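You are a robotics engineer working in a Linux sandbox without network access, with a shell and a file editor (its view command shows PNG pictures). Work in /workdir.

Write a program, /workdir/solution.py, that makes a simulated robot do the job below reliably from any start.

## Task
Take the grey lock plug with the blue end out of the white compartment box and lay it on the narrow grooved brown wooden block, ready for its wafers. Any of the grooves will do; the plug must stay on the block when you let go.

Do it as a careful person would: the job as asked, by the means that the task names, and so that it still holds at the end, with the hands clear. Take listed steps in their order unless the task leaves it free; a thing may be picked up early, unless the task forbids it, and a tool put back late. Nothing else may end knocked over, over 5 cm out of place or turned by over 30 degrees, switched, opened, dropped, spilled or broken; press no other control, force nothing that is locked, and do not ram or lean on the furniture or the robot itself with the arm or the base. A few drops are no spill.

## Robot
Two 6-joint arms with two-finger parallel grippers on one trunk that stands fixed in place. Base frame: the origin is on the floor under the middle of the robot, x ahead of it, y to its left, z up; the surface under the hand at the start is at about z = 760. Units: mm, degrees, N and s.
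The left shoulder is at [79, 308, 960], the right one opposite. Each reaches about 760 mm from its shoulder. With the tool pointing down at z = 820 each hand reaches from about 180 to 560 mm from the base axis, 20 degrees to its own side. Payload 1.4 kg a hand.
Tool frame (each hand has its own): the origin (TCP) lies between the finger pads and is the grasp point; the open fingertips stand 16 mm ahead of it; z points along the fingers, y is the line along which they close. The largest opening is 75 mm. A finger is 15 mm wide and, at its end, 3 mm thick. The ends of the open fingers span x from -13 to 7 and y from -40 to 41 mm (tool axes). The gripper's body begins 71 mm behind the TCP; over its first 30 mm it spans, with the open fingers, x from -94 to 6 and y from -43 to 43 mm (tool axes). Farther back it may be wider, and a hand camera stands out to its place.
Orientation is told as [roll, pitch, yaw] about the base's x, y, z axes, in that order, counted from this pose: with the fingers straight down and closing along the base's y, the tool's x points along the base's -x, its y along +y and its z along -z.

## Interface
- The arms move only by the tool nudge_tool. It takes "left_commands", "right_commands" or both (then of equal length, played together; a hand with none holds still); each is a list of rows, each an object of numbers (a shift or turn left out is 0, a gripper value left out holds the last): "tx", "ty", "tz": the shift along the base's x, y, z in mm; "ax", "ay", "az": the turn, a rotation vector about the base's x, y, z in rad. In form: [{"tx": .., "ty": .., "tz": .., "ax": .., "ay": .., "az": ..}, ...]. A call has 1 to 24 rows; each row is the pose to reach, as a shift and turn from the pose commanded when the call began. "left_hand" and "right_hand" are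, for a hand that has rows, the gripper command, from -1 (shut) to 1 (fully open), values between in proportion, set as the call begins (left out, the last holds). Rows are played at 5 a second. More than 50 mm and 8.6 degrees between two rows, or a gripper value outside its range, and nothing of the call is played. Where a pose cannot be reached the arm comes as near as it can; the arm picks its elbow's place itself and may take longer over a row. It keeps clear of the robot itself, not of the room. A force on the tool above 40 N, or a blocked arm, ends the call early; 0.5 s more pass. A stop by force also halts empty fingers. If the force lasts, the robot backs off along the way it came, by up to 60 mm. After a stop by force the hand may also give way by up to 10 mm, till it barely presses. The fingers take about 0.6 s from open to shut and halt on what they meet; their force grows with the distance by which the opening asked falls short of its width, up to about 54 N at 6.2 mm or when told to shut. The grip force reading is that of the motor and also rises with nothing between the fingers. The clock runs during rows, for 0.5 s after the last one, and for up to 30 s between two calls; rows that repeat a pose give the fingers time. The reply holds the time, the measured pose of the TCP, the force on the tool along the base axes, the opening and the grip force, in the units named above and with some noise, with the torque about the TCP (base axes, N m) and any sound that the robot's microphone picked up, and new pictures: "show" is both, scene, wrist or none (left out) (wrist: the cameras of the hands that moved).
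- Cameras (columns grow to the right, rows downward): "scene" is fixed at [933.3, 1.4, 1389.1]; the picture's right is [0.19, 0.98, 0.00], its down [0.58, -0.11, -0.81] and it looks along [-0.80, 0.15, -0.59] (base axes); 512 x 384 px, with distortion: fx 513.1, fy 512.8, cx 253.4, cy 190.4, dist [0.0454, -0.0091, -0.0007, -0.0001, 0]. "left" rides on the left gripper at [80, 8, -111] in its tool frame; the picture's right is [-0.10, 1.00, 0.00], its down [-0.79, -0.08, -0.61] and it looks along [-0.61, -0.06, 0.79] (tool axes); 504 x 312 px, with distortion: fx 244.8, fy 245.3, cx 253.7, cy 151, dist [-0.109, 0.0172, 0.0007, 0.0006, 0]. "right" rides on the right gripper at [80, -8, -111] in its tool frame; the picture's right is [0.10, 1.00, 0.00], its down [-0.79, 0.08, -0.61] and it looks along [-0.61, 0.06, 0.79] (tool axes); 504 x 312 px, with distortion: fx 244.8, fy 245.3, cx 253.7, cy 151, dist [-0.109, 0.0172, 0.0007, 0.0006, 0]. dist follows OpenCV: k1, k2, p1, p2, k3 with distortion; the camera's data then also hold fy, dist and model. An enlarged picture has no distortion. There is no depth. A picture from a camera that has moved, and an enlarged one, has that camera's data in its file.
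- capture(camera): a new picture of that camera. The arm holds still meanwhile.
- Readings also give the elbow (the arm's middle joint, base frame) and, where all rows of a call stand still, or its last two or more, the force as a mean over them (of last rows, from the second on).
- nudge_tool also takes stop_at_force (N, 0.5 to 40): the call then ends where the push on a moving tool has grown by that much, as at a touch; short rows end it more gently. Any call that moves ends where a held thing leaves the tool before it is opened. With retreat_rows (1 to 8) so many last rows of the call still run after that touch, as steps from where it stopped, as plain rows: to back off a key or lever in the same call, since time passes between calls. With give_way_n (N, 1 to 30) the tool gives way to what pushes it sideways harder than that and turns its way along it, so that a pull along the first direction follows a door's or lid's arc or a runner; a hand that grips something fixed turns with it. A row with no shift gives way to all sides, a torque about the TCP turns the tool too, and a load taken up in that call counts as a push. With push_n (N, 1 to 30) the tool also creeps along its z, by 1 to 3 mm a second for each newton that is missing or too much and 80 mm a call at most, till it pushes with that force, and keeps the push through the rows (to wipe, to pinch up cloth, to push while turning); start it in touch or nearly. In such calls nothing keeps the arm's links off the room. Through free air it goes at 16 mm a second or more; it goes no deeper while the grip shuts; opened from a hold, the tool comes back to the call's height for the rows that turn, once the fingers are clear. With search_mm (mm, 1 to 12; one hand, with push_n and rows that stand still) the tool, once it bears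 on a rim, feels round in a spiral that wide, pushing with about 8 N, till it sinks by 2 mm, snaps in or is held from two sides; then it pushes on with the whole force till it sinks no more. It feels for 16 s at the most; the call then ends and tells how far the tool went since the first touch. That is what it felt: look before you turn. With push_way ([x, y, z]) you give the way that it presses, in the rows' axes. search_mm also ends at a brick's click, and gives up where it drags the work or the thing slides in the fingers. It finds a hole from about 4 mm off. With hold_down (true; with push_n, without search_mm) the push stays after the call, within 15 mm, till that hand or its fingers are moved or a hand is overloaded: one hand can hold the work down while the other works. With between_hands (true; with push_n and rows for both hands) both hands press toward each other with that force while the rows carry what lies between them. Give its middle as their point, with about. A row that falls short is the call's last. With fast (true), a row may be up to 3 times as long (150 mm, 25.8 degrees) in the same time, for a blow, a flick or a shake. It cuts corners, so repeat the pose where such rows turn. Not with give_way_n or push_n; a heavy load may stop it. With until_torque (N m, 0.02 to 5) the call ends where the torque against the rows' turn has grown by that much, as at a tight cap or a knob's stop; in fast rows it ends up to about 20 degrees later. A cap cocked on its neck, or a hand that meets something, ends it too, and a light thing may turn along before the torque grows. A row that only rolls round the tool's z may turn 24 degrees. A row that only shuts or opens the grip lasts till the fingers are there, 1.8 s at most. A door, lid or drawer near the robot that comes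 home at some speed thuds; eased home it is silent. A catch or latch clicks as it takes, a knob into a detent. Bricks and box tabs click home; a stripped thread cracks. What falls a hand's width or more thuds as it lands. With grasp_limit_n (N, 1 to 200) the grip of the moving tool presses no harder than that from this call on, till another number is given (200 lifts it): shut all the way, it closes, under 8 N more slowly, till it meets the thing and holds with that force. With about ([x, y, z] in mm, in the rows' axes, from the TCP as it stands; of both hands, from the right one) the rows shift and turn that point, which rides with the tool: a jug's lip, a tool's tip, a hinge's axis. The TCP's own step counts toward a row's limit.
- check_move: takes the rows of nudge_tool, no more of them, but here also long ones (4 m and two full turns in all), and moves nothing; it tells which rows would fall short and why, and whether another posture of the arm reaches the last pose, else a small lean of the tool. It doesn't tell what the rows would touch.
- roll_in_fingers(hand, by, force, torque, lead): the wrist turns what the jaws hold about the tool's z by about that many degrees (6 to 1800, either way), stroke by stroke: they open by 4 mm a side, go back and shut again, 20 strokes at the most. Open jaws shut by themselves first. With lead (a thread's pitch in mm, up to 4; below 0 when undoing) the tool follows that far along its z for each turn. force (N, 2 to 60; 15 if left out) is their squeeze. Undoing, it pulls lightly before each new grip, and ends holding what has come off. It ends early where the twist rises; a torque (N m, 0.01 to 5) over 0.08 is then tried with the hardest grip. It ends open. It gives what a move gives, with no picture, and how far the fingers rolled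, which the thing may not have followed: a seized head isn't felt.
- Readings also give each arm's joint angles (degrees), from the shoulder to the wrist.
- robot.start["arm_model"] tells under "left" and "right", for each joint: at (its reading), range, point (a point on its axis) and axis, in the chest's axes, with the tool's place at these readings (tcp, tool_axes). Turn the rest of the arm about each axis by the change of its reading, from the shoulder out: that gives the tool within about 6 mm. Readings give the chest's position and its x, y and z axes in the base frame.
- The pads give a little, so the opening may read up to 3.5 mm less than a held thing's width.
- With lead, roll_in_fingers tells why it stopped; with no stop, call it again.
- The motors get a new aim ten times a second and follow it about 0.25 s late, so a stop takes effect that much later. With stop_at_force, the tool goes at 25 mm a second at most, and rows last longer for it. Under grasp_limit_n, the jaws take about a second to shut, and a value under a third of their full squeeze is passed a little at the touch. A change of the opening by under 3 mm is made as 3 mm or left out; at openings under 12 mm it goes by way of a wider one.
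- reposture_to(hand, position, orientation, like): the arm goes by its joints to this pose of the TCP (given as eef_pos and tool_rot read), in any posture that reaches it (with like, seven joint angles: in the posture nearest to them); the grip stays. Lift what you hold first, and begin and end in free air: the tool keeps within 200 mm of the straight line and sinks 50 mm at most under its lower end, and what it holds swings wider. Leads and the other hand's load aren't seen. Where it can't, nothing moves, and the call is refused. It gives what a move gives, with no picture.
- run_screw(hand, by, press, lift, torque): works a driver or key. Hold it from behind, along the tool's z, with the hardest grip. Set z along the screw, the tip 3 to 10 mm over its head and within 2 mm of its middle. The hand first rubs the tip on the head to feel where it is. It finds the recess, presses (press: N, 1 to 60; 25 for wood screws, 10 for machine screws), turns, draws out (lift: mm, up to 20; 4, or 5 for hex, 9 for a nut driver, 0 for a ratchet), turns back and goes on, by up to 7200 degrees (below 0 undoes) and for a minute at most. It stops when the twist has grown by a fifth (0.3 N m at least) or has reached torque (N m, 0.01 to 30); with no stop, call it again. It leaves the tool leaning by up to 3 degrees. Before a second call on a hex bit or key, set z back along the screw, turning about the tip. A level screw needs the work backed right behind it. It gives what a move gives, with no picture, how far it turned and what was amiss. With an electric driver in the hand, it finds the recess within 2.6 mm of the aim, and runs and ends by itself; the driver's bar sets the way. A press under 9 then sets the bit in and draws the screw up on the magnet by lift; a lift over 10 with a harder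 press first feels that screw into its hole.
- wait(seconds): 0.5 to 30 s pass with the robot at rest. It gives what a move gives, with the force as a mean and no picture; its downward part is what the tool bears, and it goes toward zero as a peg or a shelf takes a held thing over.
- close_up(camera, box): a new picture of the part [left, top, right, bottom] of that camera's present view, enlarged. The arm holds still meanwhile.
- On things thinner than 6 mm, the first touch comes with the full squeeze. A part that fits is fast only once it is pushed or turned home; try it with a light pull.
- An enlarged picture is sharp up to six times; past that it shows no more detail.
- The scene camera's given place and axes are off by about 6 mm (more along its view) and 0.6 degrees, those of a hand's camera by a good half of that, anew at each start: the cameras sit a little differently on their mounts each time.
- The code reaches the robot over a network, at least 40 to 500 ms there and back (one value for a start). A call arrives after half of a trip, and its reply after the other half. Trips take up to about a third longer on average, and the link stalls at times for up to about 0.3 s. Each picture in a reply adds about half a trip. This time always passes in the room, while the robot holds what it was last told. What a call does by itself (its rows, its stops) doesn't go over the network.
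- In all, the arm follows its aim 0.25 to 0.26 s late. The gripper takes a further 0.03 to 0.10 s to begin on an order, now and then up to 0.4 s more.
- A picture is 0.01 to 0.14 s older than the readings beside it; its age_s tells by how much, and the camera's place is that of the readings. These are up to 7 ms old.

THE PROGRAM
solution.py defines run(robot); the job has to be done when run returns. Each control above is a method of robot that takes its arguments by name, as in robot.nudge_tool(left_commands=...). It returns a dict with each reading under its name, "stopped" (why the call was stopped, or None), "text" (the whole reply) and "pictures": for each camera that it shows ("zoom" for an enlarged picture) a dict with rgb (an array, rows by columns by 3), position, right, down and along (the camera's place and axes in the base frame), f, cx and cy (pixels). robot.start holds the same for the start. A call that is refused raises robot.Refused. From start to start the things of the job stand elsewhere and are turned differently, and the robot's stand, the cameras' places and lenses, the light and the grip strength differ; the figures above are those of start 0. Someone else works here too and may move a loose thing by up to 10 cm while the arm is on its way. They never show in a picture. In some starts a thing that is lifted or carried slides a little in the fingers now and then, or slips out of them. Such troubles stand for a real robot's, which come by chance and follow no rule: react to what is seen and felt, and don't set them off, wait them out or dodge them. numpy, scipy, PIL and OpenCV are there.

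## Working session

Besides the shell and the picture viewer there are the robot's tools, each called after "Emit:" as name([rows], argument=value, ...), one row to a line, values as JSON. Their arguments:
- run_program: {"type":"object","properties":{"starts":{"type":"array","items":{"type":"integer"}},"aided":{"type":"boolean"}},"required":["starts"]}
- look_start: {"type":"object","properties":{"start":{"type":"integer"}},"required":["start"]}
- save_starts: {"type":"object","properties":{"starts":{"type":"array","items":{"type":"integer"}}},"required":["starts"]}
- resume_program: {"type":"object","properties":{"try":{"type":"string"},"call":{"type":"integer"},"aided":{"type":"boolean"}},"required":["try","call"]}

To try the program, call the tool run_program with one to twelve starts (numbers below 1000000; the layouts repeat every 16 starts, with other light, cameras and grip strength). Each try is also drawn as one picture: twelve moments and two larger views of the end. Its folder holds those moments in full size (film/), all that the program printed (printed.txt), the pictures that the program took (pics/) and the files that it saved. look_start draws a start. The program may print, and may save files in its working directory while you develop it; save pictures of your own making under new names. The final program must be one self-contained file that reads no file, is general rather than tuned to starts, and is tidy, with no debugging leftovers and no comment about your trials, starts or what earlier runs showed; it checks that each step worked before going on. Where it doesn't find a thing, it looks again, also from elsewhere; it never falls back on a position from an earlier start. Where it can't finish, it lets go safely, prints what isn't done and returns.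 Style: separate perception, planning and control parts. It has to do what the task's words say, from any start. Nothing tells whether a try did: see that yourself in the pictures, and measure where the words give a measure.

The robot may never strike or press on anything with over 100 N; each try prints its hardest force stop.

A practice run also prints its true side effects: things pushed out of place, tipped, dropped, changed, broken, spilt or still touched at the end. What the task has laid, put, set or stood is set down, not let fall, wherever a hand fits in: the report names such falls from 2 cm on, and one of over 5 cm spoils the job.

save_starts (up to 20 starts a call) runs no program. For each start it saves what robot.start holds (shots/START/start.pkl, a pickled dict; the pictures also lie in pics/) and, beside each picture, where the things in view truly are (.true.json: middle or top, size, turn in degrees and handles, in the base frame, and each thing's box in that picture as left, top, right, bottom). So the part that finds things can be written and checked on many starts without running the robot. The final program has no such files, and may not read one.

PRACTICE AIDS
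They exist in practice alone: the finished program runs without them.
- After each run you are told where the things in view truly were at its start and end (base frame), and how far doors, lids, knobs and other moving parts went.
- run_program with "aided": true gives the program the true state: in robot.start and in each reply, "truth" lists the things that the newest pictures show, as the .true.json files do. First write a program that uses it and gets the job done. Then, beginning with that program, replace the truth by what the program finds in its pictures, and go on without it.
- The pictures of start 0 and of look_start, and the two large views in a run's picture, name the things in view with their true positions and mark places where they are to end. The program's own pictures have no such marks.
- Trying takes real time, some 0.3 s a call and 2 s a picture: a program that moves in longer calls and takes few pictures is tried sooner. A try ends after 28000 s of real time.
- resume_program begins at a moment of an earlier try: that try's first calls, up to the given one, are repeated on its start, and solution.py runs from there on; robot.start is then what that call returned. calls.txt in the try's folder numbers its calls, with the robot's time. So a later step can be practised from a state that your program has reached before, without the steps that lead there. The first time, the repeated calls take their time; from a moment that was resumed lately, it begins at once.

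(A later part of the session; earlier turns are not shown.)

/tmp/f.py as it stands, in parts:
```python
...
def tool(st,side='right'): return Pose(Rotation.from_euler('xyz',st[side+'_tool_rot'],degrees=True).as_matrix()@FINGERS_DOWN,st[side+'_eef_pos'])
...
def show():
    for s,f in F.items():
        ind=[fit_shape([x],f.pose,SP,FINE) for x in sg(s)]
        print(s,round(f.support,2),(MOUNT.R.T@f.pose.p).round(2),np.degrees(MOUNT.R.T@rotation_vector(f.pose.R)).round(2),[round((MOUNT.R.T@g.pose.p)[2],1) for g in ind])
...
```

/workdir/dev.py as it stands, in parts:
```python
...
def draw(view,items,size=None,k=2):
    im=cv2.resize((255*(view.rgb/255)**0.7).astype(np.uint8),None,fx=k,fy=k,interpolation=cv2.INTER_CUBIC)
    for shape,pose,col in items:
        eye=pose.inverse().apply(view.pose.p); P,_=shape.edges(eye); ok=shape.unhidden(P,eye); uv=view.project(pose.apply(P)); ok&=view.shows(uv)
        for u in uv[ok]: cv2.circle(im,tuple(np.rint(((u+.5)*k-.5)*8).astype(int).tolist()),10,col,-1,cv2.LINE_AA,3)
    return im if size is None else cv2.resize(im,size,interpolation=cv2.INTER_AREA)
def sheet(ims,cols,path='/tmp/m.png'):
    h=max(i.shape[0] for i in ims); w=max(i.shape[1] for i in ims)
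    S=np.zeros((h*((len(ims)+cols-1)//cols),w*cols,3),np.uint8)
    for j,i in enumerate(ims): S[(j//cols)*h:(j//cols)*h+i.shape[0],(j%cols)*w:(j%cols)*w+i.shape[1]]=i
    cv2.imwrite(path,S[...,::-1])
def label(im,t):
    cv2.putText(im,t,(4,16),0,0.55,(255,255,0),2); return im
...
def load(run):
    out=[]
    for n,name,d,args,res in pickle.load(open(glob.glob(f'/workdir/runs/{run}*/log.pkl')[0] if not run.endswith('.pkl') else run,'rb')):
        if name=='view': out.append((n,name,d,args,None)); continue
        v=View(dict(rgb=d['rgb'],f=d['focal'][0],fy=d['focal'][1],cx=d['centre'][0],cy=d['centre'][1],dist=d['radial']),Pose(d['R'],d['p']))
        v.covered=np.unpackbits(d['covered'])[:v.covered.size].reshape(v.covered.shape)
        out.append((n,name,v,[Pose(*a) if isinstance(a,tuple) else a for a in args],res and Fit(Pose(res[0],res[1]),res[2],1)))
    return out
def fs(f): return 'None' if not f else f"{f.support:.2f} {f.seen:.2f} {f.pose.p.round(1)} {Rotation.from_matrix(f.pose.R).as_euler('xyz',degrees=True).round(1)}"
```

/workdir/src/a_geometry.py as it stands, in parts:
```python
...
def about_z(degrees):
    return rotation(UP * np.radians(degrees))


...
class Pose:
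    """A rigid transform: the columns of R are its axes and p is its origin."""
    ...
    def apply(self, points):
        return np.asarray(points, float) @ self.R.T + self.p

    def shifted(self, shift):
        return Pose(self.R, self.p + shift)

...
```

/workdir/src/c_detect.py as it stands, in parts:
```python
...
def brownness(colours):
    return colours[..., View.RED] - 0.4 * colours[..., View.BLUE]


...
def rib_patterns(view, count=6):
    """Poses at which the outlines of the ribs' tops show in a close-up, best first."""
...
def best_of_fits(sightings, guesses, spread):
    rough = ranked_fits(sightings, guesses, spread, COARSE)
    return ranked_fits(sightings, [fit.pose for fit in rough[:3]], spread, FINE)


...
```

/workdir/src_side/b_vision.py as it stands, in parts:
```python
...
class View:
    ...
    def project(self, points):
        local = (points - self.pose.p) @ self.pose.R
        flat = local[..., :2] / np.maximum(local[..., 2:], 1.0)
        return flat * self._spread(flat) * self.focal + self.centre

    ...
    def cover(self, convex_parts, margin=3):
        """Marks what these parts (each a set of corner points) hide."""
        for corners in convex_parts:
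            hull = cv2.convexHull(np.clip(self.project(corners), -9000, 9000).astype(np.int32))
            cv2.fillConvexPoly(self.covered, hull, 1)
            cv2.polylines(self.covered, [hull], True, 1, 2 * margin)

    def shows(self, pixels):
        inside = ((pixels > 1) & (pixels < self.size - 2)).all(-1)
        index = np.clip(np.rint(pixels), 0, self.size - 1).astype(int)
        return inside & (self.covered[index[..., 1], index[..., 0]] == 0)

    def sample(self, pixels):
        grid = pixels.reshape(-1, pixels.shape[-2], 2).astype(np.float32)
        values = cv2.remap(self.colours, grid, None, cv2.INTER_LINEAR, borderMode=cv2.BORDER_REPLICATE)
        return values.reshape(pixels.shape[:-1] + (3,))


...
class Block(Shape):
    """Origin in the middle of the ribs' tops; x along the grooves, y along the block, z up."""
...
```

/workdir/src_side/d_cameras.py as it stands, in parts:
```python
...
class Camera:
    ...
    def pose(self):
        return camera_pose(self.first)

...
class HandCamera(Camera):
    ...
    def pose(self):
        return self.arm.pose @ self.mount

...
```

Emit:
run_program(starts=[19,24], aided=true)

```text
start 19: the program ran to its end; ended at 73 s after 52 calls; force stops 0; side effects: none; picture: runs/015_start19/film.png
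truly, at the start (base frame, mm): lock plug middle [415.0, 12.0, 770.0], turned -135.0 degrees; grooved block middle [326.0, -76.0, 769.0], turned 26.0 degrees; high-window wafer middle [322.0, 61.0, 761.0], turned 22.0 degrees; high-window wafer middle [346.0, 60.0, 762.0], turned 0.0 degrees; high-window wafer middle [320.0, 52.0, 761.0], turned -142.0 degrees; high-window wafer middle [350.0, 53.0, 763.0], turned 16.0 degrees; high-window wafer middle [320.0, 39.0, 763.0], turned -85.0 degrees; high-window wafer middle [312.0, 42.0, 761.0], turned -141.0 degrees; high-window wafer middle [331.0, 47.0, 761.0], turned 180.0 degrees; high-window wafer middle [345.0, 46.0, 763.0], turned 0.0 degrees; high-window wafer middle [331.0, 39.0, 763.0], turned 20.0 degrees; key pair middle [278.0, -183.0, 779.0], turned 83.0 degrees; high-window wafer middle [317.0, 33.0, 763.0], turned -29.0 degrees; high-window wafer middle [329.0, 34.0, 763.0], turned -9.0 degrees; high-window wafer middle [345.0, 37.0, 764.0], turned 103.0 degrees; high-window wafer middle [336.0, 29.0, 765.0], turned 43.0 degrees
truly, at the end (base frame, mm): lock plug middle [325.0, -76.0, 778.0], turned 27.0 degrees; grooved block middle [326.0, -76.0, 769.0], turned 26.0 degrees; key pair middle [326.0, -161.0, 764.0], turned 131.0 degrees; high-window wafer middle [325.0, 17.0, 763.0], turned 36.0 degrees; key middle [234.0, -98.0, 763.0], turned 65.0 degrees; second key middle [288.0, -188.0, 769.0], turned to 51.1 degrees (shut -150.0, open 150.0); high-window wafer middle [346.0, 20.0, 762.0], turned 60.0 degrees; high-window wafer middle [336.0, 22.0, 762.0], turned 83.0 degrees; key pair middle [278.0, -183.0, 779.0], turned 83.0 degrees; high-window wafer middle [336.0, 29.0, 765.0], turned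 43.0 degrees; key middle [297.0, -192.0, 763.0], turned -38.0 degrees; key ring middle [342.0, -192.0, 764.0], turned to -39.6 degrees (shut -150.0, open 150.0); high-window wafer middle [352.0, 27.0, 763.0], turned -136.0 degrees; high-window wafer middle [341.0, 29.0, 762.0], turned -107.0 degrees; high-window wafer middle [347.0, 30.0, 763.0], turned -161.0 degrees; high-window wafer middle [329.0, 34.0, 763.0], turned -9.0 degrees
truly, parts that move: second key turns from -150 (shut) to 150 (open) degrees: 51.1 at the start, 51.1 to 51.1 on the way, 51.1 at the end; key ring turns from -150 (shut) to 150 (open) degrees: -28.9 at the start, -28.9 to -28.9 on the way, -28.9 at the end; key ring turns from -150 (shut) to 150 (open) degrees: -40.8 at the start, -40.8 to -40.8 on the way, -40.8 at the end; key ring turns from -150 (shut) to 150 (open) degrees: 17.8 at the start, 17.8 to 17.8 on the way, 17.8 at the end; key ring turns from -150 (shut) to 150 (open) degrees: -39.6 at the start, -39.6 to -39.6 on the way, -39.6 at the end; second key turns from -150 (shut) to 150 (open) degrees: 47.5 at the start, 47.5 to 47.5 on the way, 47.5 at the end; second key turns from -150 (shut) to 150 (open) degrees: 19.4 at the start, 19.4 to 19.4 on the way, 19.4 at the end; second key turns from -150 (shut) to 150 (open) degrees: 9 at the start, 9 to 9 on the way, 9 at the end

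start 24: the program ran to its end; ended at 234 s after 230 calls; force stops 0; side effects: none; picture: runs/015_start24/film.png
truly, at the start (base frame, mm): lock plug middle [450.0, 48.0, 770.0], turned -135.0 degrees; grooved block middle [412.0, -97.0, 769.0], turned -154.0 degrees; key pair middle [313.0, -147.0, 779.0], turned 83.0 degrees; second key middle [323.0, -152.0, 769.0], turned to 51.1 degrees (shut -150.0, open 150.0); key ring middle [302.0, -155.0, 769.0], turned to -28.9 degrees (shut -150.0, open 150.0); key ring middle [301.0, -179.0, 774.0], turned to -40.8 degrees (shut -150.0, open 150.0); key pair middle [267.0, -156.0, 769.0], turned -168.0 degrees; key pair middle [349.0, -192.0, 785.0], turned 157.0 degrees; key middle [333.0, -157.0, 763.0], turned -38.0 degrees; second key middle [285.0, -196.0, 771.0], turned to 9.0 degrees (shut -150.0, open 150.0); key middle [273.0, -165.0, 763.0], turned 166.0 degrees; key pair middle [361.0, -126.0, 764.0], turned 131.0 degrees; key ring middle [384.0, -203.0, 781.0], turned to 17.8 degrees (shut -150.0, open 150.0); second key middle [352.0, -248.0, 794.0], turned to 47.5 degrees (shut -150.0, open 150.0); key middle [318.0, -216.0, 767.0], turned -108.0 degrees; second key middle [362.0, -229.0, 784.0], turned to 19.4 degrees (shut -150.0, open 150.0)
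truly, at the end (base frame, mm): lock plug middle [389.0, -107.0, 778.0], turned -137.0 degrees; grooved block middle [388.0, -108.0, 769.0], turned -139.0 degrees; key pair middle [349.0, -136.0, 764.0], turned 147.0 degrees; key ring middle [373.0, -161.0, 764.0], turned to -39.2 degrees (shut -150.0, open 150.0); key pair middle [349.0, -193.0, 785.0], turned 157.0 degrees; key ring middle [384.0, -203.0, 781.0], turned to 17.7 degrees (shut -150.0, open 150.0); second key middle [323.0, -152.0, 769.0], turned to 51.1 degrees (shut -150.0, open 150.0); second key middle [392.0, -188.0, 769.0], turned to 26.1 degrees (shut -150.0, open 150.0); key pair middle [313.0, -147.0, 779.0], turned 83.0 degrees; second key middle [384.0, -181.0, 763.0], turned to 19.8 degrees (shut -150.0, open 150.0); second key middle [407.0, -205.0, 779.0], turned to 2.5 degrees (shut -150.0, open 150.0); key middle [333.0, -157.0, 763.0], turned -38.0 degrees; key ring middle [302.0, -155.0, 769.0], turned to -28.9 degrees (shut -150.0, open 150.0); second key middle [362.0, -229.0, 784.0], turned to 18.6 degrees (shut -150.0, open 150.0); key ring middle [301.0, -179.0, 774.0], turned to -40.8 degrees (shut -150.0, open 150.0); second key middle [425.0, -218.0, 775.0], turned to 40.0 degrees (shut -150.0, open 150.0)
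truly, parts that move: second key turns from -150 (shut) to 150 (open) degrees: 51.1 at the start, 51.1 to 51.1 on the way, 51.1 at the end; key ring turns from -150 (shut) to 150 (open) degrees: -28.9 at the start, -28.9 to -28.9 on the way, -28.9 at the end; key ring turns from -150 (shut) to 150 (open) degrees: -40.8 at the start, -40.8 to -40.8 on the way, -40.8 at the end; second key turns from -150 (shut) to 150 (open) degrees: 9 at the start, 9 to 9 on the way, 9 at the end; key ring turns from -150 (shut) to 150 (open) degrees: 17.8 at the start, 17.7 to 17.8 on the way, 17.7 at the end; second key turns from -150 (shut) to 150 (open) degrees: 47.5 at the start, 47.5 to 47.5 on the way, 47.5 at the end; second key turns from -150 (shut) to 150 (open) degrees: 19.4 at the start, 19.4 to 19.4 on the way, 19.4 at the end; key ring turns from -150 (shut) to 150 (open) degrees: -39.6 at the start, -43.5 to -39.6 on the way, -43.5 at the end
```

```bash
cd /workdir; cat > show.sh <<'E'
#!/bin/bash
# show.sh run from to
awk -v a=$2 -v b=$3 '{n=substr($1,2)+0; if(n<a||n>b)next} /true grooved/{k=$5$6$7$8; if(k==p)next; p=k} /true lock/{k2=$5$6$7$8$9; if(k2==p2)next; p2=k2} {print}' /workdir/runs/$1/log.txt | sed 's/, /,/g;s/  */ /g;s/right_hand//' | cut -c1-150
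E
chmod +x show.sh; ./show.sh 015_start19 8 52; echo;  ./show.sh 015_start24 8 62
```

```text
[8] mv r n=11 d=[114.4,175.7,-137.0] -> [407.5,19.6,856.4] [-0.7,-11.4,-42.9] F[-6.2,-6.7,-1.5] o=75.0 g=0.0 
[9] true lock plug [415.0,12.0,770.0] -135.0 3
[9] true grooved block [326.0,-76.0,769.0] 26.0 0
[9] fingers fit 0.88 0.94 [1.6,-0.5,-6.4] [-0.2,-0.2,-0.1]
[10] mv r n=3 d=[0.0,0.0,0.0] {'': 0.09333333333333327} -> [407.9,19.8,856.4] [-0.6,-11.3,-43.2] F[-4.8,-5.0,-0.2] o=41.0 g=0.0 
[11] plug fit 0.71 1.00 [415.0,17.7,770.2] [-0.6,-4.6,46.9]
[12] mv r n=2 d=[3.7,0.5,0.0] -> [409.5,18.8,845.7] [3.3,-12.5,-44.0] F[5.5,5.7,-0.4] o=41.0 g=0.0 
[13] plug fit 0.71 1.00 [415.3,18.6,771.2] [-0.6,-5.6,47.4]
[14] mv r n=2 d=[2.2,2.2,-16.6] -> [412.9,21.6,829.2] [5.9,-12.8,-44.3] F[2.2,1.4,-0.1] o=41.0 g=0.0 
[15] plug fit 0.70 1.00 [415.2,18.9,771.2] [-0.6,-5.9,47.7]
[16] mv r n=3 d=[-1.6,-0.3,-23.3] -> [413.2,21.3,813.1] [7.1,-12.8,-43.9] F[2.6,2.5,0.4] o=41.0 g=0.0 
[17] plug fit 0.68 1.00 [415.2,18.4,770.8] [-0.6,-5.6,47.4]
[18] mv r n=5 d=[-1.6,-0.6,-11.5] -> [412.6,21.1,805.6] [6.2,-12.6,-43.8] F[-1.6,-0.9,1.7] o=41.0 g=0.1 
[19] mv r n=6 d=[-1.1,-1.0,-3.9] -> [413.5,21.6,803.2] [6.6,-12.7,-43.9] F[-0.2,-0.1,1.0] o=41.0 g=0.0 
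[20] mv r n=6 d=[-2.0,-1.5,-1.5] -> [409.7,17.8,796.9] [5.8,-12.6,-43.8] F[2.9,3.2,0.7] o=41.0 g=0.0 
[21] mv r n=7 d=[1.8,2.3,4.8] -> [412.4,21.9,804.4] [6.3,-12.6,-43.7] F[0.3,-0.9,1.6] o=41.0 g=0.0 
[22] mv r n=5 d=[-0.9,-1.8,-17.7] -> [410.4,20.8,786.5] [5.9,-12.6,-43.6] F[0.0,0.2,2.2] o=41.0 g=0.0 
[22] first miss [1.3,0.3,-2.8]
[23] mv r n=3 d=[0.0,0.0,-7.0] -> [410.7,20.9,783.6] [5.9,-12.6,-43.6] F[-0.1,-1.6,3.2] o=41.0 g=0.3 
[24] mv r n=3 d=[0.0,0.0,-7.0] -> [410.8,20.8,783.2] [5.9,-12.6,-43.7] F[-0.9,-0.8,6.6] o=41.0 g=0.0 
[25] mv r n=1 d=[0.0,0.0,10.7] -> [410.7,20.8,783.9] [5.9,-12.6,-43.7] F[-0.8,-0.8,1.9] o=41.0 g=0.1 
[25] touch error -0.47
[25] grasp miss [1.1,0.1,-0.7]
[26] mv r n=5 d=[0.0,0.0,0.0] {'': -1.0} -> [410.3,20.5,783.7] [5.8,-12.6,-43.9] F[0.0,-1.2,1.5] o=32.2 g=52.8 
[26] held [-2.0,0.0,14.3] [-167.9,0.0,90.0]
[27] mv r n=5 d=[0.0,0.0,58.0] -> [404.7,14.6,825.8] [3.9,-12.4,-43.4] F[-3.9,-4.2,-1.4] o=32.2 g=52.6 
[28] mv r n=2 d=[0.0,0.0,15.9] -> [405.7,15.8,840.3] [3.9,-12.4,-43.4] F[0.4,0.1,-2.2] o=32.2 g=53.2 
[29] true lock plug [409.0,8.0,825.0] -135.0 1
[29] held_plug_in fit 0.67 0.86 [409.5,13.6,825.6] [-0.2,-1.6,45.7]
[29] held [-0.9,0.3,15.0] [-167.9,-2.5,91.3]
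[30] chk every row is in reach
[30] seat Seat(groove=0.0,flipped=True,pitch=0,roll=0)
[31] mv r n=24 d=[-63.2,-78.2,1.4] -> [347.3,-60.3,848.7] [4.5,-11.9,89.0] F[5.9,5.5,-1.1] o=32.2 g=52.6 
[32] mv r n=6 d=[-17.8,-18.5,-7.0] -> [330.6,-78.1,842.5] [3.9,-12.0,117.3] F[3.6,1.9,-0.9] o=32.2 g=52.7 
[33] true lock plug [329.0,-81.0,829.0] 25.0 4
[33] held_plug_in fit 0.70 0.86 [327.6,-76.4,829.8] [0.1,-1.7,-153.6]
[33] held [0.6,-0.1,12.7] [-167.9,-2.5,91.2]
[34] block fit 0.63 1.00 [326.1,-71.2,777.7] [-1.3,0.2,27.5]
[35] mv r n=1 d=[-3.0,4.8,0.0] -> [325.2,-73.3,842.4] [2.8,-11.1,119.3] F[5.4,3.8,-0.6] o=32.2 g=53.0 
[36] true lock plug [323.0,-77.0,828.0] 27.0 3
[36] block fit 0.75 0.92 [327.0,-71.0,779.0] [-1.4,-0.2,27.4]
[37] mv r n=3 d=[3.2,0.3,-29.2] -> [329.9,-70.9,820.6] [1.0,-11.1,119.0] F[0.2,-0.1,1.7] o=32.2 g=52.9 
[38] true lock plug [328.0,-74.0,807.0] 27.0 2
[38] held_plug_in fit 0.72 0.86 [326.3,-68.8,806.8] [0.9,2.2,-153.8]
[38] held [-0.3,0.2,14.1] [-168.0,-3.9,92.3]
[39] true lock plug [327.0,-74.0,807.0] 27.0 2
[39] block fit 0.64 1.00 [326.1,-70.8,777.7] [-0.8,-0.1,27.3]
[40] mv r n=5 d=[-0.7,-2.4,-21.3] -> [328.2,-73.5,799.4] [2.8,-10.8,119.4] F[0.3,0.6,1.5] o=32.2 g=52.9 
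[40] lay miss [0.3,0.8,-8.2]
[41] mv r n=3 d=[0.0,0.0,-7.0] -> [329.0,-72.4,792.7] [2.7,-10.8,119.5] F[-1.5,0.4,1.6] o=32.2 g=53.5 
[42] mv r n=3 d=[0.0,0.0,-7.0] -> [329.1,-72.6,791.2] [2.6,-10.8,119.5] F[-0.7,-0.1,5.2] o=32.2 g=53.0 
[43] mv r n=1 d=[0.0,0.0,5.8] -> [328.9,-72.6,791.6] [2.6,-10.8,119.5] F[3.2,2.1,2.7] o=32.2 g=52.9 
[44] true lock plug [326.0,-76.0,778.0] 28.0 2
[44] held_plug_in fit 0.61 0.86 [326.0,-71.2,778.4] [1.2,1.8,-154.3]
[44] held [0.3,-0.0,13.5] [-168.1,-5.2,93.5]
[45] block fit 0.60 1.00 [326.1,-71.1,777.7] [-0.7,0.3,27.2]
[45] lay miss down [0.0,0.6,-1.0]
[46] mv r n=3 d=[0.0,0.0,0.0] {'': 0.28} -> [328.5,-73.3,790.7] [2.7,-10.8,119.4] F[0.9,1.3,1.2] o=48.2 g=0.0 
[47] mv r n=3 d=[0.0,0.0,35.0] -> [324.5,-76.8,817.8] [4.1,-10.5,119.2] F[0.9,0.2,-2.5] o=48.2 g=0.0 
[48] mv r n=1 d=[0.0,0.0,7.9] -> [324.5,-77.3,825.1] [4.2,-10.5,119.2] F[0.7,-0.2,-2.3] o=48.2 g=0.0 
[49] true lock plug [325.0,-76.0,778.0] 27.0 0
[49] plug fit 0.66 1.00 [325.5,-72.5,778.9] [0.7,2.9,-153.2]
[50] block fit 0.65 1.00 [326.6,-71.8,778.4] [-0.9,-0.2,27.2]
[51] mv r n=2 d=[0.0,0.0,24.2] -> [326.3,-76.6,848.4] [4.2,-10.5,119.2] F[0.1,1.3,-2.1] o=48.2 g=0.1 
[52] mv r n=5 d=[0.0,0.0,51.6] -> [325.4,-78.1,900.3] [4.3,-10.5,119.1] F[0.3,1.7,-2.8] o=48.2 g=0.1 

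[8] mv r n=11 d=[131.4,179.8,-117.5] -> [445.6,52.9,857.0] [2.3,-12.4,-44.3] F[2.8,1.7,1.2] o=75.0 g=0.1 
[9] true lock plug [450.0,48.0,770.0] -135.0 3
[9] true grooved block [412.0,-97.0,769.0] -154.0 0
[9] fingers fit 0.87 0.94 [-0.8,2.7,-7.0] [-0.0,-0.5,-0.0]
[10] mv r n=3 d=[0.0,0.0,0.0] {'': 0.09333333333333327} -> [445.1,52.6,855.1] [2.0,-12.3,-44.2] F[0.9,0.9,0.3] o=41.0 g=0.0 
[11] plug fit 0.71 1.00 [447.7,56.1,770.8] [-0.8,-4.2,50.8]
[12] mv r n=2 d=[-1.0,4.8,0.0] -> [442.4,53.9,842.4] [2.7,-12.7,-40.3] F[9.1,7.4,-0.6] o=41.0 g=0.0 
[13] plug fit 0.69 1.00 [447.7,57.0,772.2] [-0.9,-5.9,52.1]
[14] mv r n=2 d=[1.3,3.8,-11.9] -> [443.6,59.2,831.3] [6.3,-13.1,-39.3] F[9.7,10.3,0.1] o=41.0 g=0.1 
[15] plug fit 0.68 1.00 [448.3,57.2,772.4] [-1.0,-6.8,52.6]
[16] mv r n=3 d=[0.7,-1.6,-23.4] -> [443.7,58.5,811.9] [7.4,-12.9,-38.7] F[4.6,4.2,-0.7] o=41.0 g=0.1 
[17] plug fit 0.65 1.00 [449.8,55.8,771.8] [-0.9,-7.0,52.5]
[18] mv r n=5 d=[1.9,-2.5,-9.2] -> [446.6,56.8,807.9] [7.8,-13.1,-38.7] F[1.3,2.6,-0.2] o=41.0 g=0.2 
[19] mv r n=6 d=[-0.9,0.2,-5.3] -> [447.0,57.8,805.2] [8.2,-13.1,-38.8] F[5.6,5.7,0.1] o=41.0 g=0.1 
[20] mv r n=6 d=[-1.3,-0.8,-2.6] -> [446.3,58.2,807.0] [7.9,-12.9,-39.0] F[-0.1,0.1,2.6] o=41.0 g=0.0 
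[21] mv r n=6 d=[-0.6,-1.2,-4.4] -> [444.8,56.0,799.9] [7.6,-12.9,-39.0] F[-1.8,-1.5,1.0] o=41.0 g=0.0 
[22] mv r n=3 d=[0.9,1.0,-12.3] -> [445.5,57.4,787.7] [7.0,-12.7,-39.2] F[-3.2,-3.1,1.8] o=41.0 g=0.1 
[22] first miss [0.4,-0.2,-3.1]
[23] mv r n=3 d=[0.0,0.0,-7.0] -> [445.5,57.2,785.2] [6.9,-12.7,-39.2] F[2.1,2.2,4.3] o=41.0 g=0.5 
[24] mv r n=3 d=[0.0,0.0,-7.0] -> [445.4,57.4,784.8] [6.9,-12.7,-39.2] F[2.6,3.0,6.9] o=41.2 g=0.4 
[25] mv r n=1 d=[0.0,0.0,11.1] -> [445.9,56.8,785.7] [7.0,-12.7,-39.2] F[8.8,8.2,2.2] o=41.0 g=0.1 
[25] touch error 0.17
[25] grasp miss [-0.3,-0.0,-0.9]
[26] mv r n=5 d=[0.0,0.0,0.0] {'': -1.0} -> [445.4,56.8,785.2] [7.0,-12.6,-39.1] F[4.9,4.1,2.5] o=32.2 g=59.5 
[26] held [-1.1,0.0,13.9] [-168.2,0.0,90.0]
[27] mv r n=5 d=[0.0,0.0,58.0] -> [441.8,53.4,824.7] [5.1,-12.3,-38.7] F[-1.2,-2.4,-3.3] o=32.2 g=58.7 
[28] mv r n=2 d=[0.0,0.0,18.5] -> [441.8,53.2,842.7] [5.2,-12.3,-38.7] F[4.0,4.3,-2.2] o=32.2 g=59.1 
[29] true lock plug [447.0,45.0,827.0] -134.0 3
[29] held_plug_in fit 0.61 0.86 [446.3,52.7,827.7] [-0.4,-4.0,50.3]
[29] held [-0.9,0.4,15.6] [-168.2,-1.4,91.8]
[30] chk every row is in reach
[30] seat Seat(groove=0.0,flipped=False,pitch=0,roll=0)
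[31] mv r n=10 d=[-26.8,-144.6,0.5] -> [414.4,-88.7,849.2] [0.0,-11.8,-61.2] F[8.1,5.3,-1.4] o=32.0 g=59.3 
[32] true lock plug [418.0,-96.0,836.0] -157.0 2
[32] held_plug_in fit 0.63 0.86 [416.3,-90.4,835.8] [-0.1,2.3,25.4]
[32] held [-0.2,-0.1,13.4] [-168.3,-2.9,92.9]
[33] block fit 0.68 0.85 [411.8,-91.7,777.7] [-1.0,-1.7,31.0]
[34] mv r n=2 d=[-4.5,-1.1,0.0] -> [412.0,-90.8,849.4] [3.8,-13.0,-57.0] F[5.7,2.7,0.8] o=32.0 g=58.6 
[35] true lock plug [417.0,-99.0,836.0] -152.0 4
[35] block fit 0.71 0.97 [411.3,-91.1,777.2] [-2.2,-2.8,31.2]
[36] mv r n=4 d=[-2.8,1.9,-37.3] -> [412.6,-87.4,822.9] [6.7,-14.1,-56.6] F[2.1,1.5,0.3] o=32.0 g=59.3 
[37] true lock plug [418.0,-96.0,810.0] -151.0 7
[37] held_plug_in fit 0.65 0.86 [416.2,-88.8,809.5] [-2.0,-4.2,30.8]
[37] held [-0.3,-0.0,13.7] [-168.3,-3.2,93.5]
[38] block fit 0.59 0.85 [410.5,-90.3,777.3] [-2.4,-0.2,30.6]
[39] mv r n=5 d=[-3.8,-0.3,-24.3] -> [407.7,-88.1,799.4] [2.6,-13.9,-55.7] F[0.0,0.1,0.1] o=32.0 g=58.4 
[40] mv r n=6 d=[1.4,1.2,-1.1] -> [408.8,-86.8,798.3] [2.6,-13.9,-55.6] F[0.8,0.0,0.7] o=32.0 g=59.2 
[40] lay miss [0.2,0.2,-8.0]
[41] mv r n=3 d=[0.0,0.0,-7.0] -> [409.2,-86.3,792.2] [2.5,-13.9,-55.6] F[-2.0,-1.6,3.4] o=32.0 g=59.1 
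[42] mv r n=3 d=[0.0,0.0,-7.0] -> [410.4,-85.8,790.8] [2.8,-14.0,-55.6] F[-1.1,-0.6,6.3] o=32.0 g=58.4 
[43] mv r n=1 d=[0.0,0.0,6.5] -> [410.3,-85.2,791.4] [2.8,-14.0,-55.6] F[-1.4,-2.1,1.4] o=32.0 g=58.7 
[44] true lock plug [416.0,-95.0,779.0] -151.0 3
[44] true grooved block [413.0,-97.0,769.0] -153.0 0
[44] held_plug_in fit 0.63 0.86 [412.7,-86.7,778.3] [-2.1,-0.8,30.7]
[44] held [0.3,-0.1,13.0] [-168.3,-2.8,93.7]
[45] block None
[47] block fit 0.65 0.47 [395.6,-68.2,787.0] [1.0,-1.7,28.6]
[47] SETBACK the block has moved
[48] mv r n=5 d=[0.0,0.0,52.2] -> [404.0,-89.6,830.5] [0.7,-13.8,-55.2] F[-0.5,-1.1,-3.1] o=32.0 g=59.5 
[49] mv r n=2 d=[0.0,0.0,12.7] -> [403.6,-90.4,841.6] [0.7,-13.9,-55.2] F[0.0,0.6,-2.3] o=32.0 g=58.5 
[50] true lock plug [408.0,-99.0,828.0] -151.0 1
[50] true grooved block [410.0,-98.0,769.0] -151.0 0
[50] held_plug_in fit 0.64 0.86 [406.1,-92.4,828.2] [-2.1,2.1,31.1]
[50] held [-0.4,-0.0,13.7] [-168.3,-3.6,93.1]
[51] chk every row is in reach
[51] seat Seat(groove=0.0,flipped=False,pitch=0,roll=0)
[52] mv r n=2 d=[-9.6,23.9,1.8] -> [396.7,-66.5,847.0] [5.0,-11.8,-58.5] F[6.0,5.2,-0.8] o=32.0 g=59.1 
[53] true lock plug [401.0,-76.0,833.0] -153.0 5
[53] held_plug_in fit 0.64 0.86 [399.3,-67.8,833.1] [0.2,-1.5,28.8]
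[53] held [-0.4,-0.0,13.7] [-168.3,-3.9,93.0]
[54] block fit 0.55 0.87 [394.0,-65.9,776.5] [-1.7,-0.2,34.8]
[55] mv r n=2 d=[-4.5,2.9,0.0] -> [391.8,-61.7,849.6] [4.1,-13.0,-53.0] F[-4.5,-4.8,-1.3] o=32.0 g=59.5 
[56] true lock plug [397.0,-71.0,836.0] -148.0 4
[56] block fit 0.48 0.95 [392.1,-65.5,783.9] [2.7,-3.2,34.6]
[57] mv r n=1 d=[-1.7,-2.8,0.0] -> [390.8,-64.2,846.6] [6.1,-9.7,-52.5] F[5.2,5.2,-1.0] o=32.0 g=59.1 
[58] true lock plug [395.0,-71.0,833.0] -147.0 7
[58] block fit 0.63 0.85 [412.0,-91.5,778.3] [-1.8,-0.3,33.9]
[58] SETBACK the block has moved
[59] held_plug_in fit 0.66 0.86 [393.9,-64.9,833.0] [2.3,-2.9,34.5]
[59] held [-0.5,0.0,13.8] [-168.3,-3.7,93.4]
[60] chk every row is in reach
[60] seat Seat(groove=0.0,flipped=False,pitch=0,roll=0)
[61] mv r n=3 d=[19.1,-24.8,-3.2] -> [410.0,-87.2,850.0] [4.3,-13.4,-52.7] F[-5.0,-2.7,0.0] o=32.0 g=58.9 
[62] true lock plug [414.0,-94.0,837.0] -147.0 4
[62] held_plug_in fit 0.66 0.86 [413.0,-88.6,837.2] [-1.4,-1.5,34.0]
[62] held [-0.2,-0.1,13.3] [-168.3,-3.6,93.5]
```

```bash
cd /workdir; cat > /tmp/b3.py <<'E'
exec(open('/workdir/dev.py').read())
ims=[]
for s,kind,ns in ((19,'block',(34,39,45)),(24,'block',(33,38,45,47,54,56))):
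    L=load(f'015_start{s}')
    for n,name,v,args,fit in [e for e in L if e[1]==kind and e[0] in ns]:
        ims.append(label(draw(v,[(Block(),fit.pose,(0,255,0))] if fit else [],(660,410)),f'{s} {n} {fs(fit)}'))
sheet(ims,3)
E
python /tmp/b3.py
```

```text
(no output)
```

View /tmp/m.png

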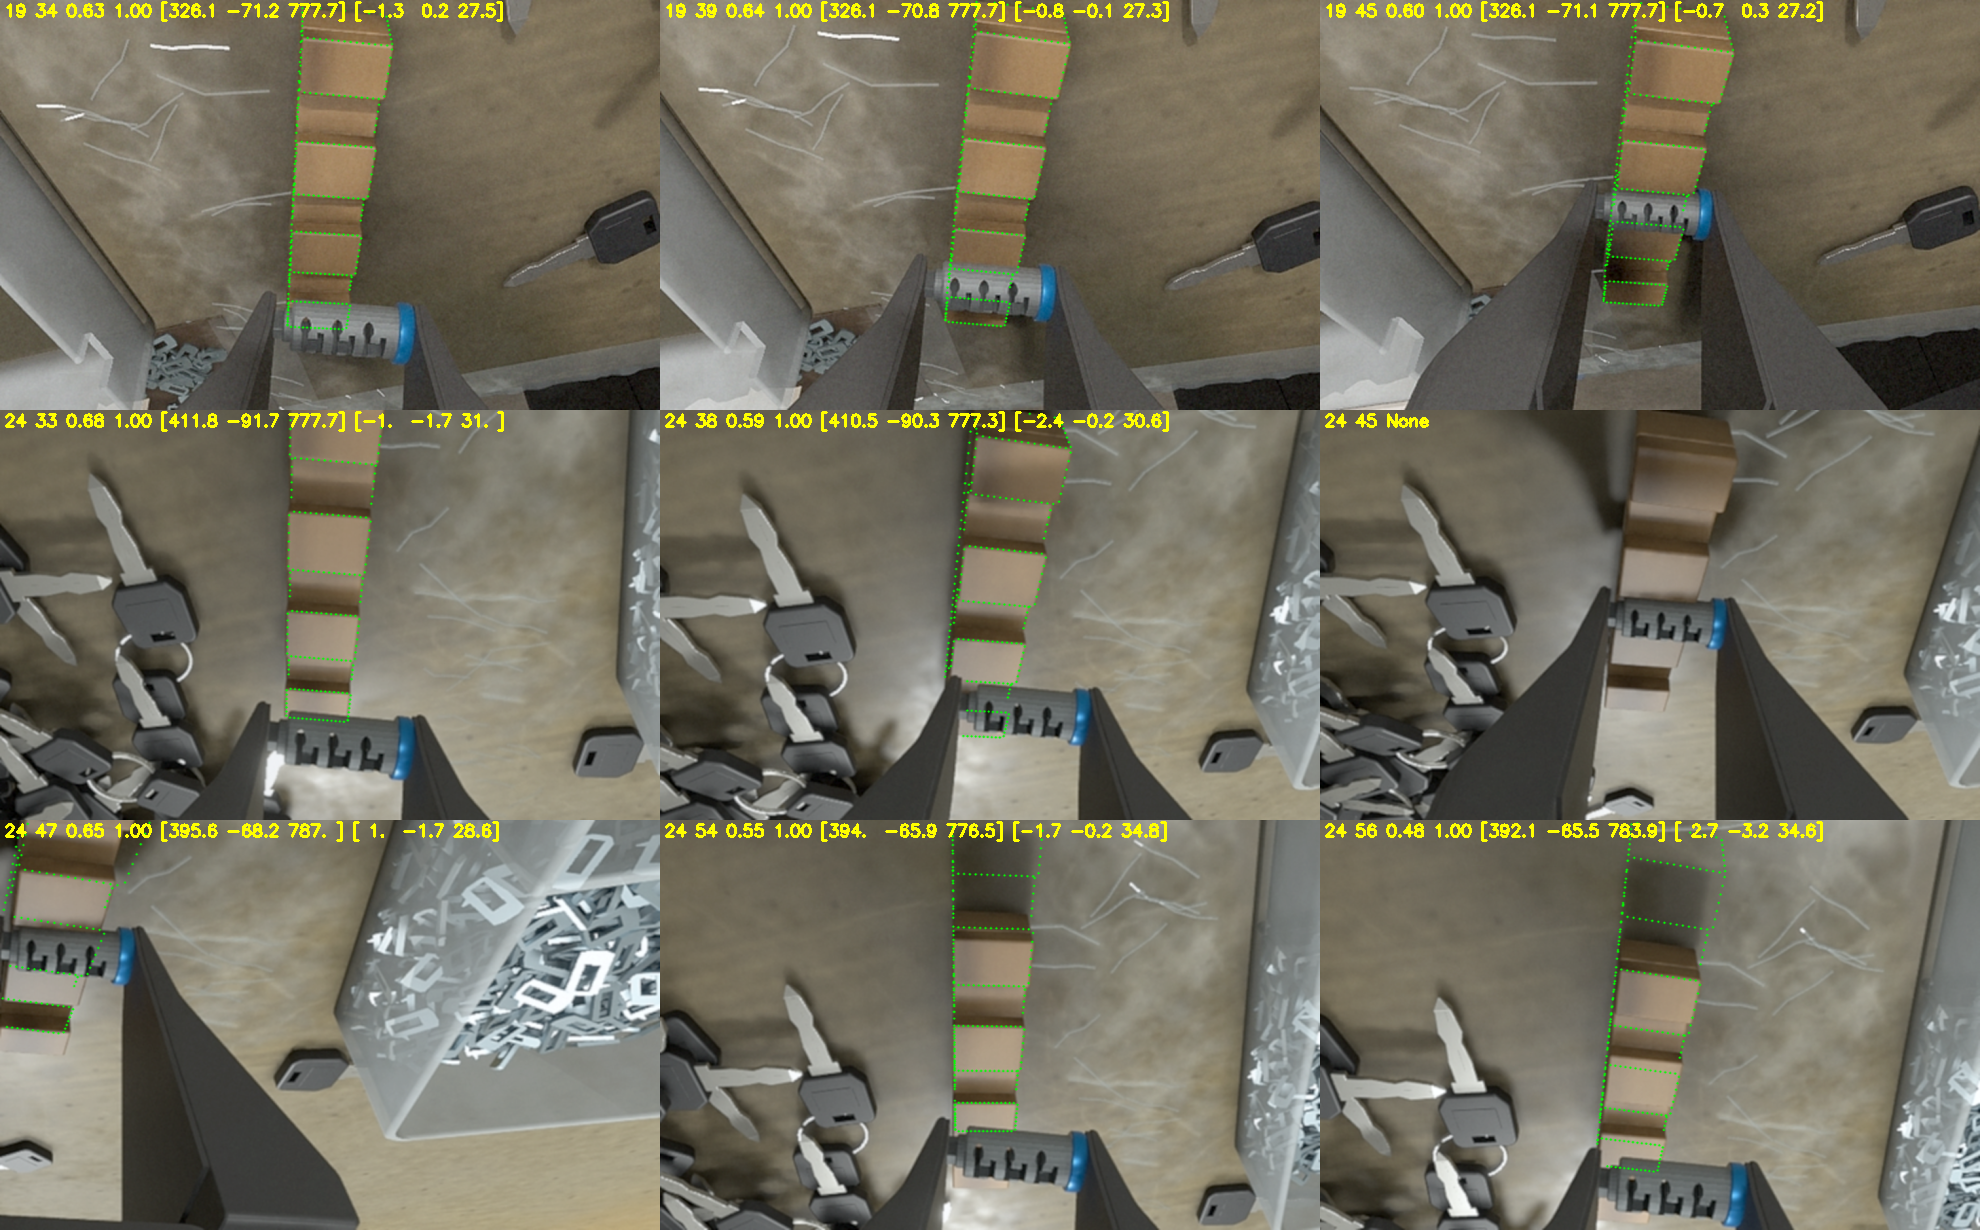

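```bash
cd /workdir; cat > /tmp/b5.py <<'E'
exec(open('/workdir/dev.py').read())
L=load('015_start24'); pose=None
for n,name,v,args,fit in L:
    if name=='view': tool=Pose(args[0],args[1])
    if name=='block' and v.pose.p[2]<1100 and args[0] is not None:
        held=tool@Pose(about_z(90),(0,0,13.6))
        v.cover([held.apply([(x,y,z) for x in(-17,17) for y in(-7,7) for z in (-7,7)])])
        sightings, spread = [(v, Block())], (12, 12, 12, 4, 4, 6)
        fits = best_of_fits(sightings, rib_patterns(v), spread)+best_of_fits(sightings, [args[0]], spread)
        f=max(fits,key=lambda f:f.support)
        alts=[best_of_fits(sightings,[f.pose.shifted(f.pose.R[:,1]*d)],spread)[0] for d in(-30,30)]
        def lv(points,q):
            px=v.project(f.pose.apply(points)); return np.percentile(brownness(v.sample(px[None]))[0,v.shows(px)],q).round(2)
        ribs = [(x, y, 0.0) for low, high in Block().ribs for x in np.linspace(-8, 8, 5) for y in np.linspace(low + 2, high - 2, 5)]
        allb=[(x,y,-3.0) for x in np.linspace(-8,8,5) for y in np.linspace(-48,48,25)]
        bench = [(x, y, -Block.HEIGHT) for x in (-42, -34, 34, 42) for y in np.linspace(-60, 60, 9)]
        print(n,fit and round(fit.support,2),fs(f),[(round(a.support,2),round(a.seen,2)) for a in alts],lv(ribs,50),lv(allb,70),lv(bench,50))
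E
python /tmp/b5.py | head -32
```

```text
33 0.68 0.70 0.73 [411.8 -91.7 777.6] [-1.  -1.8 30.9] [(0.54, np.float64(0.64)), (0.67, np.float64(0.61))] 0.34 0.41 0.14
35 0.71 0.73 0.85 [411.2 -91.  777.3] [-1.7 -2.8 31.2] [(0.62, np.float64(0.64)), (0.67, np.float64(0.67))] 0.33 0.39 0.13
38 0.59 0.68 0.69 [410.4 -90.1 777.5] [-1.7 -0.  30.8] [(0.47, np.float64(0.55)), (0.66, np.float64(0.64))] 0.3 0.4 0.12
45 None 0.65 0.66 [410.1 -88.9 777.2] [-1.6  0.5 31.4] [(0.41, np.float64(0.55)), (0.61, np.float64(0.38))] 0.19 0.43 0.11
54 0.55 0.69 0.64 [410.7 -90.3 777.9] [-1.9 -0.3 34.5] [(0.46, np.float64(0.53)), (0.57, np.float64(0.74))] 0.29 0.38 0.12
56 0.48 0.50 0.72 [378.4 -45.5 782.8] [-4.8 -3.3 34.4] [(0.48, np.float64(0.72)), (0.48, np.float64(0.49))] 0.26 0.35 0.12
58 0.63 0.57 0.62 [407.2 -88.4 785.2] [ 1.3 -5.3 34.5] [(0.56, np.float64(0.39)), (0.46, np.float64(0.74))] 0.29 0.35 0.11
63 0.69 0.70 0.87 [409.9 -94.4 777.3] [-1.9 -2.8 34.5] [(0.59, np.float64(0.59)), (0.56, np.float64(0.69))] 0.33 0.39 0.14
65 0.71 0.71 0.82 [409.4 -93.9 778.1] [-1.7 -0.1 34.1] [(0.5, np.float64(0.62)), (0.61, np.float64(0.67))] 0.33 0.38 0.12
68 0.66 0.73 0.69 [408.3 -93.2 777.6] [-1.6  0.1 34.1] [(0.46, np.float64(0.61)), (0.68, np.float64(0.62))] 0.32 0.41 0.11
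75 None 0.65 0.50 [402.5 -83.3 770. ] [ 3.3 -1.7 37. ] [(0.45, np.float64(0.68)), (0.59, np.float64(0.44))] 0.47 0.45 0.09
80 None 0.66 0.66 [408.  -93.1 777.4] [-1.7  0.4 34.5] [(0.42, np.float64(0.55)), (0.64, np.float64(0.41))] 0.22 0.42 0.1
103 0.66 0.70 0.67 [404.2 -97.5 777.8] [-1.5  0.1 37.5] [(0.5, np.float64(0.64)), (0.66, np.float64(0.62))] 0.34 0.39 0.11
105 0.64 0.70 0.79 [403.8 -96.6 777.9] [-1.8  0.2 37.5] [(0.5, np.float64(0.59)), (0.62, np.float64(0.69))] 0.33 0.37 0.12
108 0.66 0.72 0.67 [403.6 -96.8 777.2] [-1.7  0.6 37.4] [(0.45, np.float64(0.53)), (0.67, np.float64(0.64))] 0.33 0.42 0.12
114 0.63 0.68 0.74 [403.3 -96.3 777. ] [-1.8  0.2 37.8] [(0.49, np.float64(0.54)), (0.6, np.float64(0.38))] 0.22 0.43 0.09
119 0.68 0.70 0.64 [404.  -95.8 778.5] [-1.7  0.3 38.7] [(0.36, np.float64(0.58)), (0.61, np.float64(0.62))] 0.34 0.36 0.13
124 0.63 0.63 0.82 [404.5 -96.6 778.3] [-1.2  0.1 38.7] [(0.51, np.float64(0.59)), (0.52, np.float64(0.69))] 0.34 0.37 0.12
149 0.65 0.67 0.85 [ 400.1 -100.5  776.8] [-1.6 -0.5 38.7] [(0.52, np.float64(0.67)), (0.63, np.float64(0.61))] 0.32 0.4 0.15
151 0.65 0.69 0.82 [ 401.  -101.3  777.6] [-1.3 -1.3 38.9] [(0.54, np.float64(0.59)), (0.57, np.float64(0.7))] 0.34 0.4 0.14
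154 0.62 0.70 0.72 [ 398.3 -100.4  779.3] [ 0.7 -1.6 38.4] [(0.51, np.float64(0.57)), (0.67, np.float64(0.62))] 0.33 0.4 0.13
161 None 0.65 0.61 [ 396.8 -100.7  777.1] [-1.3  0.5 38.6] [(0.42, np.float64(0.51)), (0.68, np.float64(0.38))] 0.14 0.47 0.11
166 None 0.63 0.61 [ 397.  -100.8  777. ] [-1.4  0.4 38.6] [(0.41, np.float64(0.51)), (0.68, np.float64(0.38))] 0.13 0.47 0.11
189 0.69 0.70 0.62 [376.  -80.  775.3] [-2.4 -2.4 40.4] [(0.7, np.float64(0.69)), (0.67, np.float64(0.38))] 0.34 0.39 0.13
191 0.67 0.69 0.77 [ 395.2 -102.1  777.6] [-2.   0.6 40.2] [(0.48, np.float64(0.62)), (0.55, np.float64(0.64))] 0.34 0.39 0.09
194 0.63 0.69 0.67 [ 394.5 -101.7  777. ] [-1.8  0.8 40.2] [(0.41, np.float64(0.63)), (0.67, np.float64(0.56))] 0.33 0.44 0.08
202 0.67 0.66 0.71 [ 392.2 -100.2  777.8] [-1.   0.5 44.5] [(0.42, np.float64(0.69)), (0.65, np.float64(0.39))] 0.24 0.48 0.09
205 0.66 0.69 0.42 [369.3 -80.  779.6] [ 6.7  0.2 43.1] [(0.62, np.float64(0.79)), (0.69, np.float64(0.47))] 0.47 0.52 0.15
212 0.6 0.68 0.41 [346.7 -58.  782. ] [ 5.7 -0.7 45.4] [(0.72, np.float64(0.38)), (0.73, np.float64(0.22))] 0.39 0.45 0.11
215 0.65 0.70 0.64 [ 385.9 -103.5  777.9] [-1.1  0.  45.8] [(0.47, np.float64(0.71)), (0.72, np.float64(0.46))] 0.36 0.52 0.15
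223 0.62 0.70 0.63 [ 384.8 -101.7  776.7] [-1.7  1.4 45.5] [(0.44, np.float64(0.54)), (0.6, np.float64(0.38))] 0.21 0.46 0.08
228 0.63 0.65 0.69 [ 385.9 -102.1  777.7] [-1.7  0.6 46.1] [(0.35, np.float64(0.67)), (0.64, np.float64(0.56))] 0.37 0.38 0.15
```

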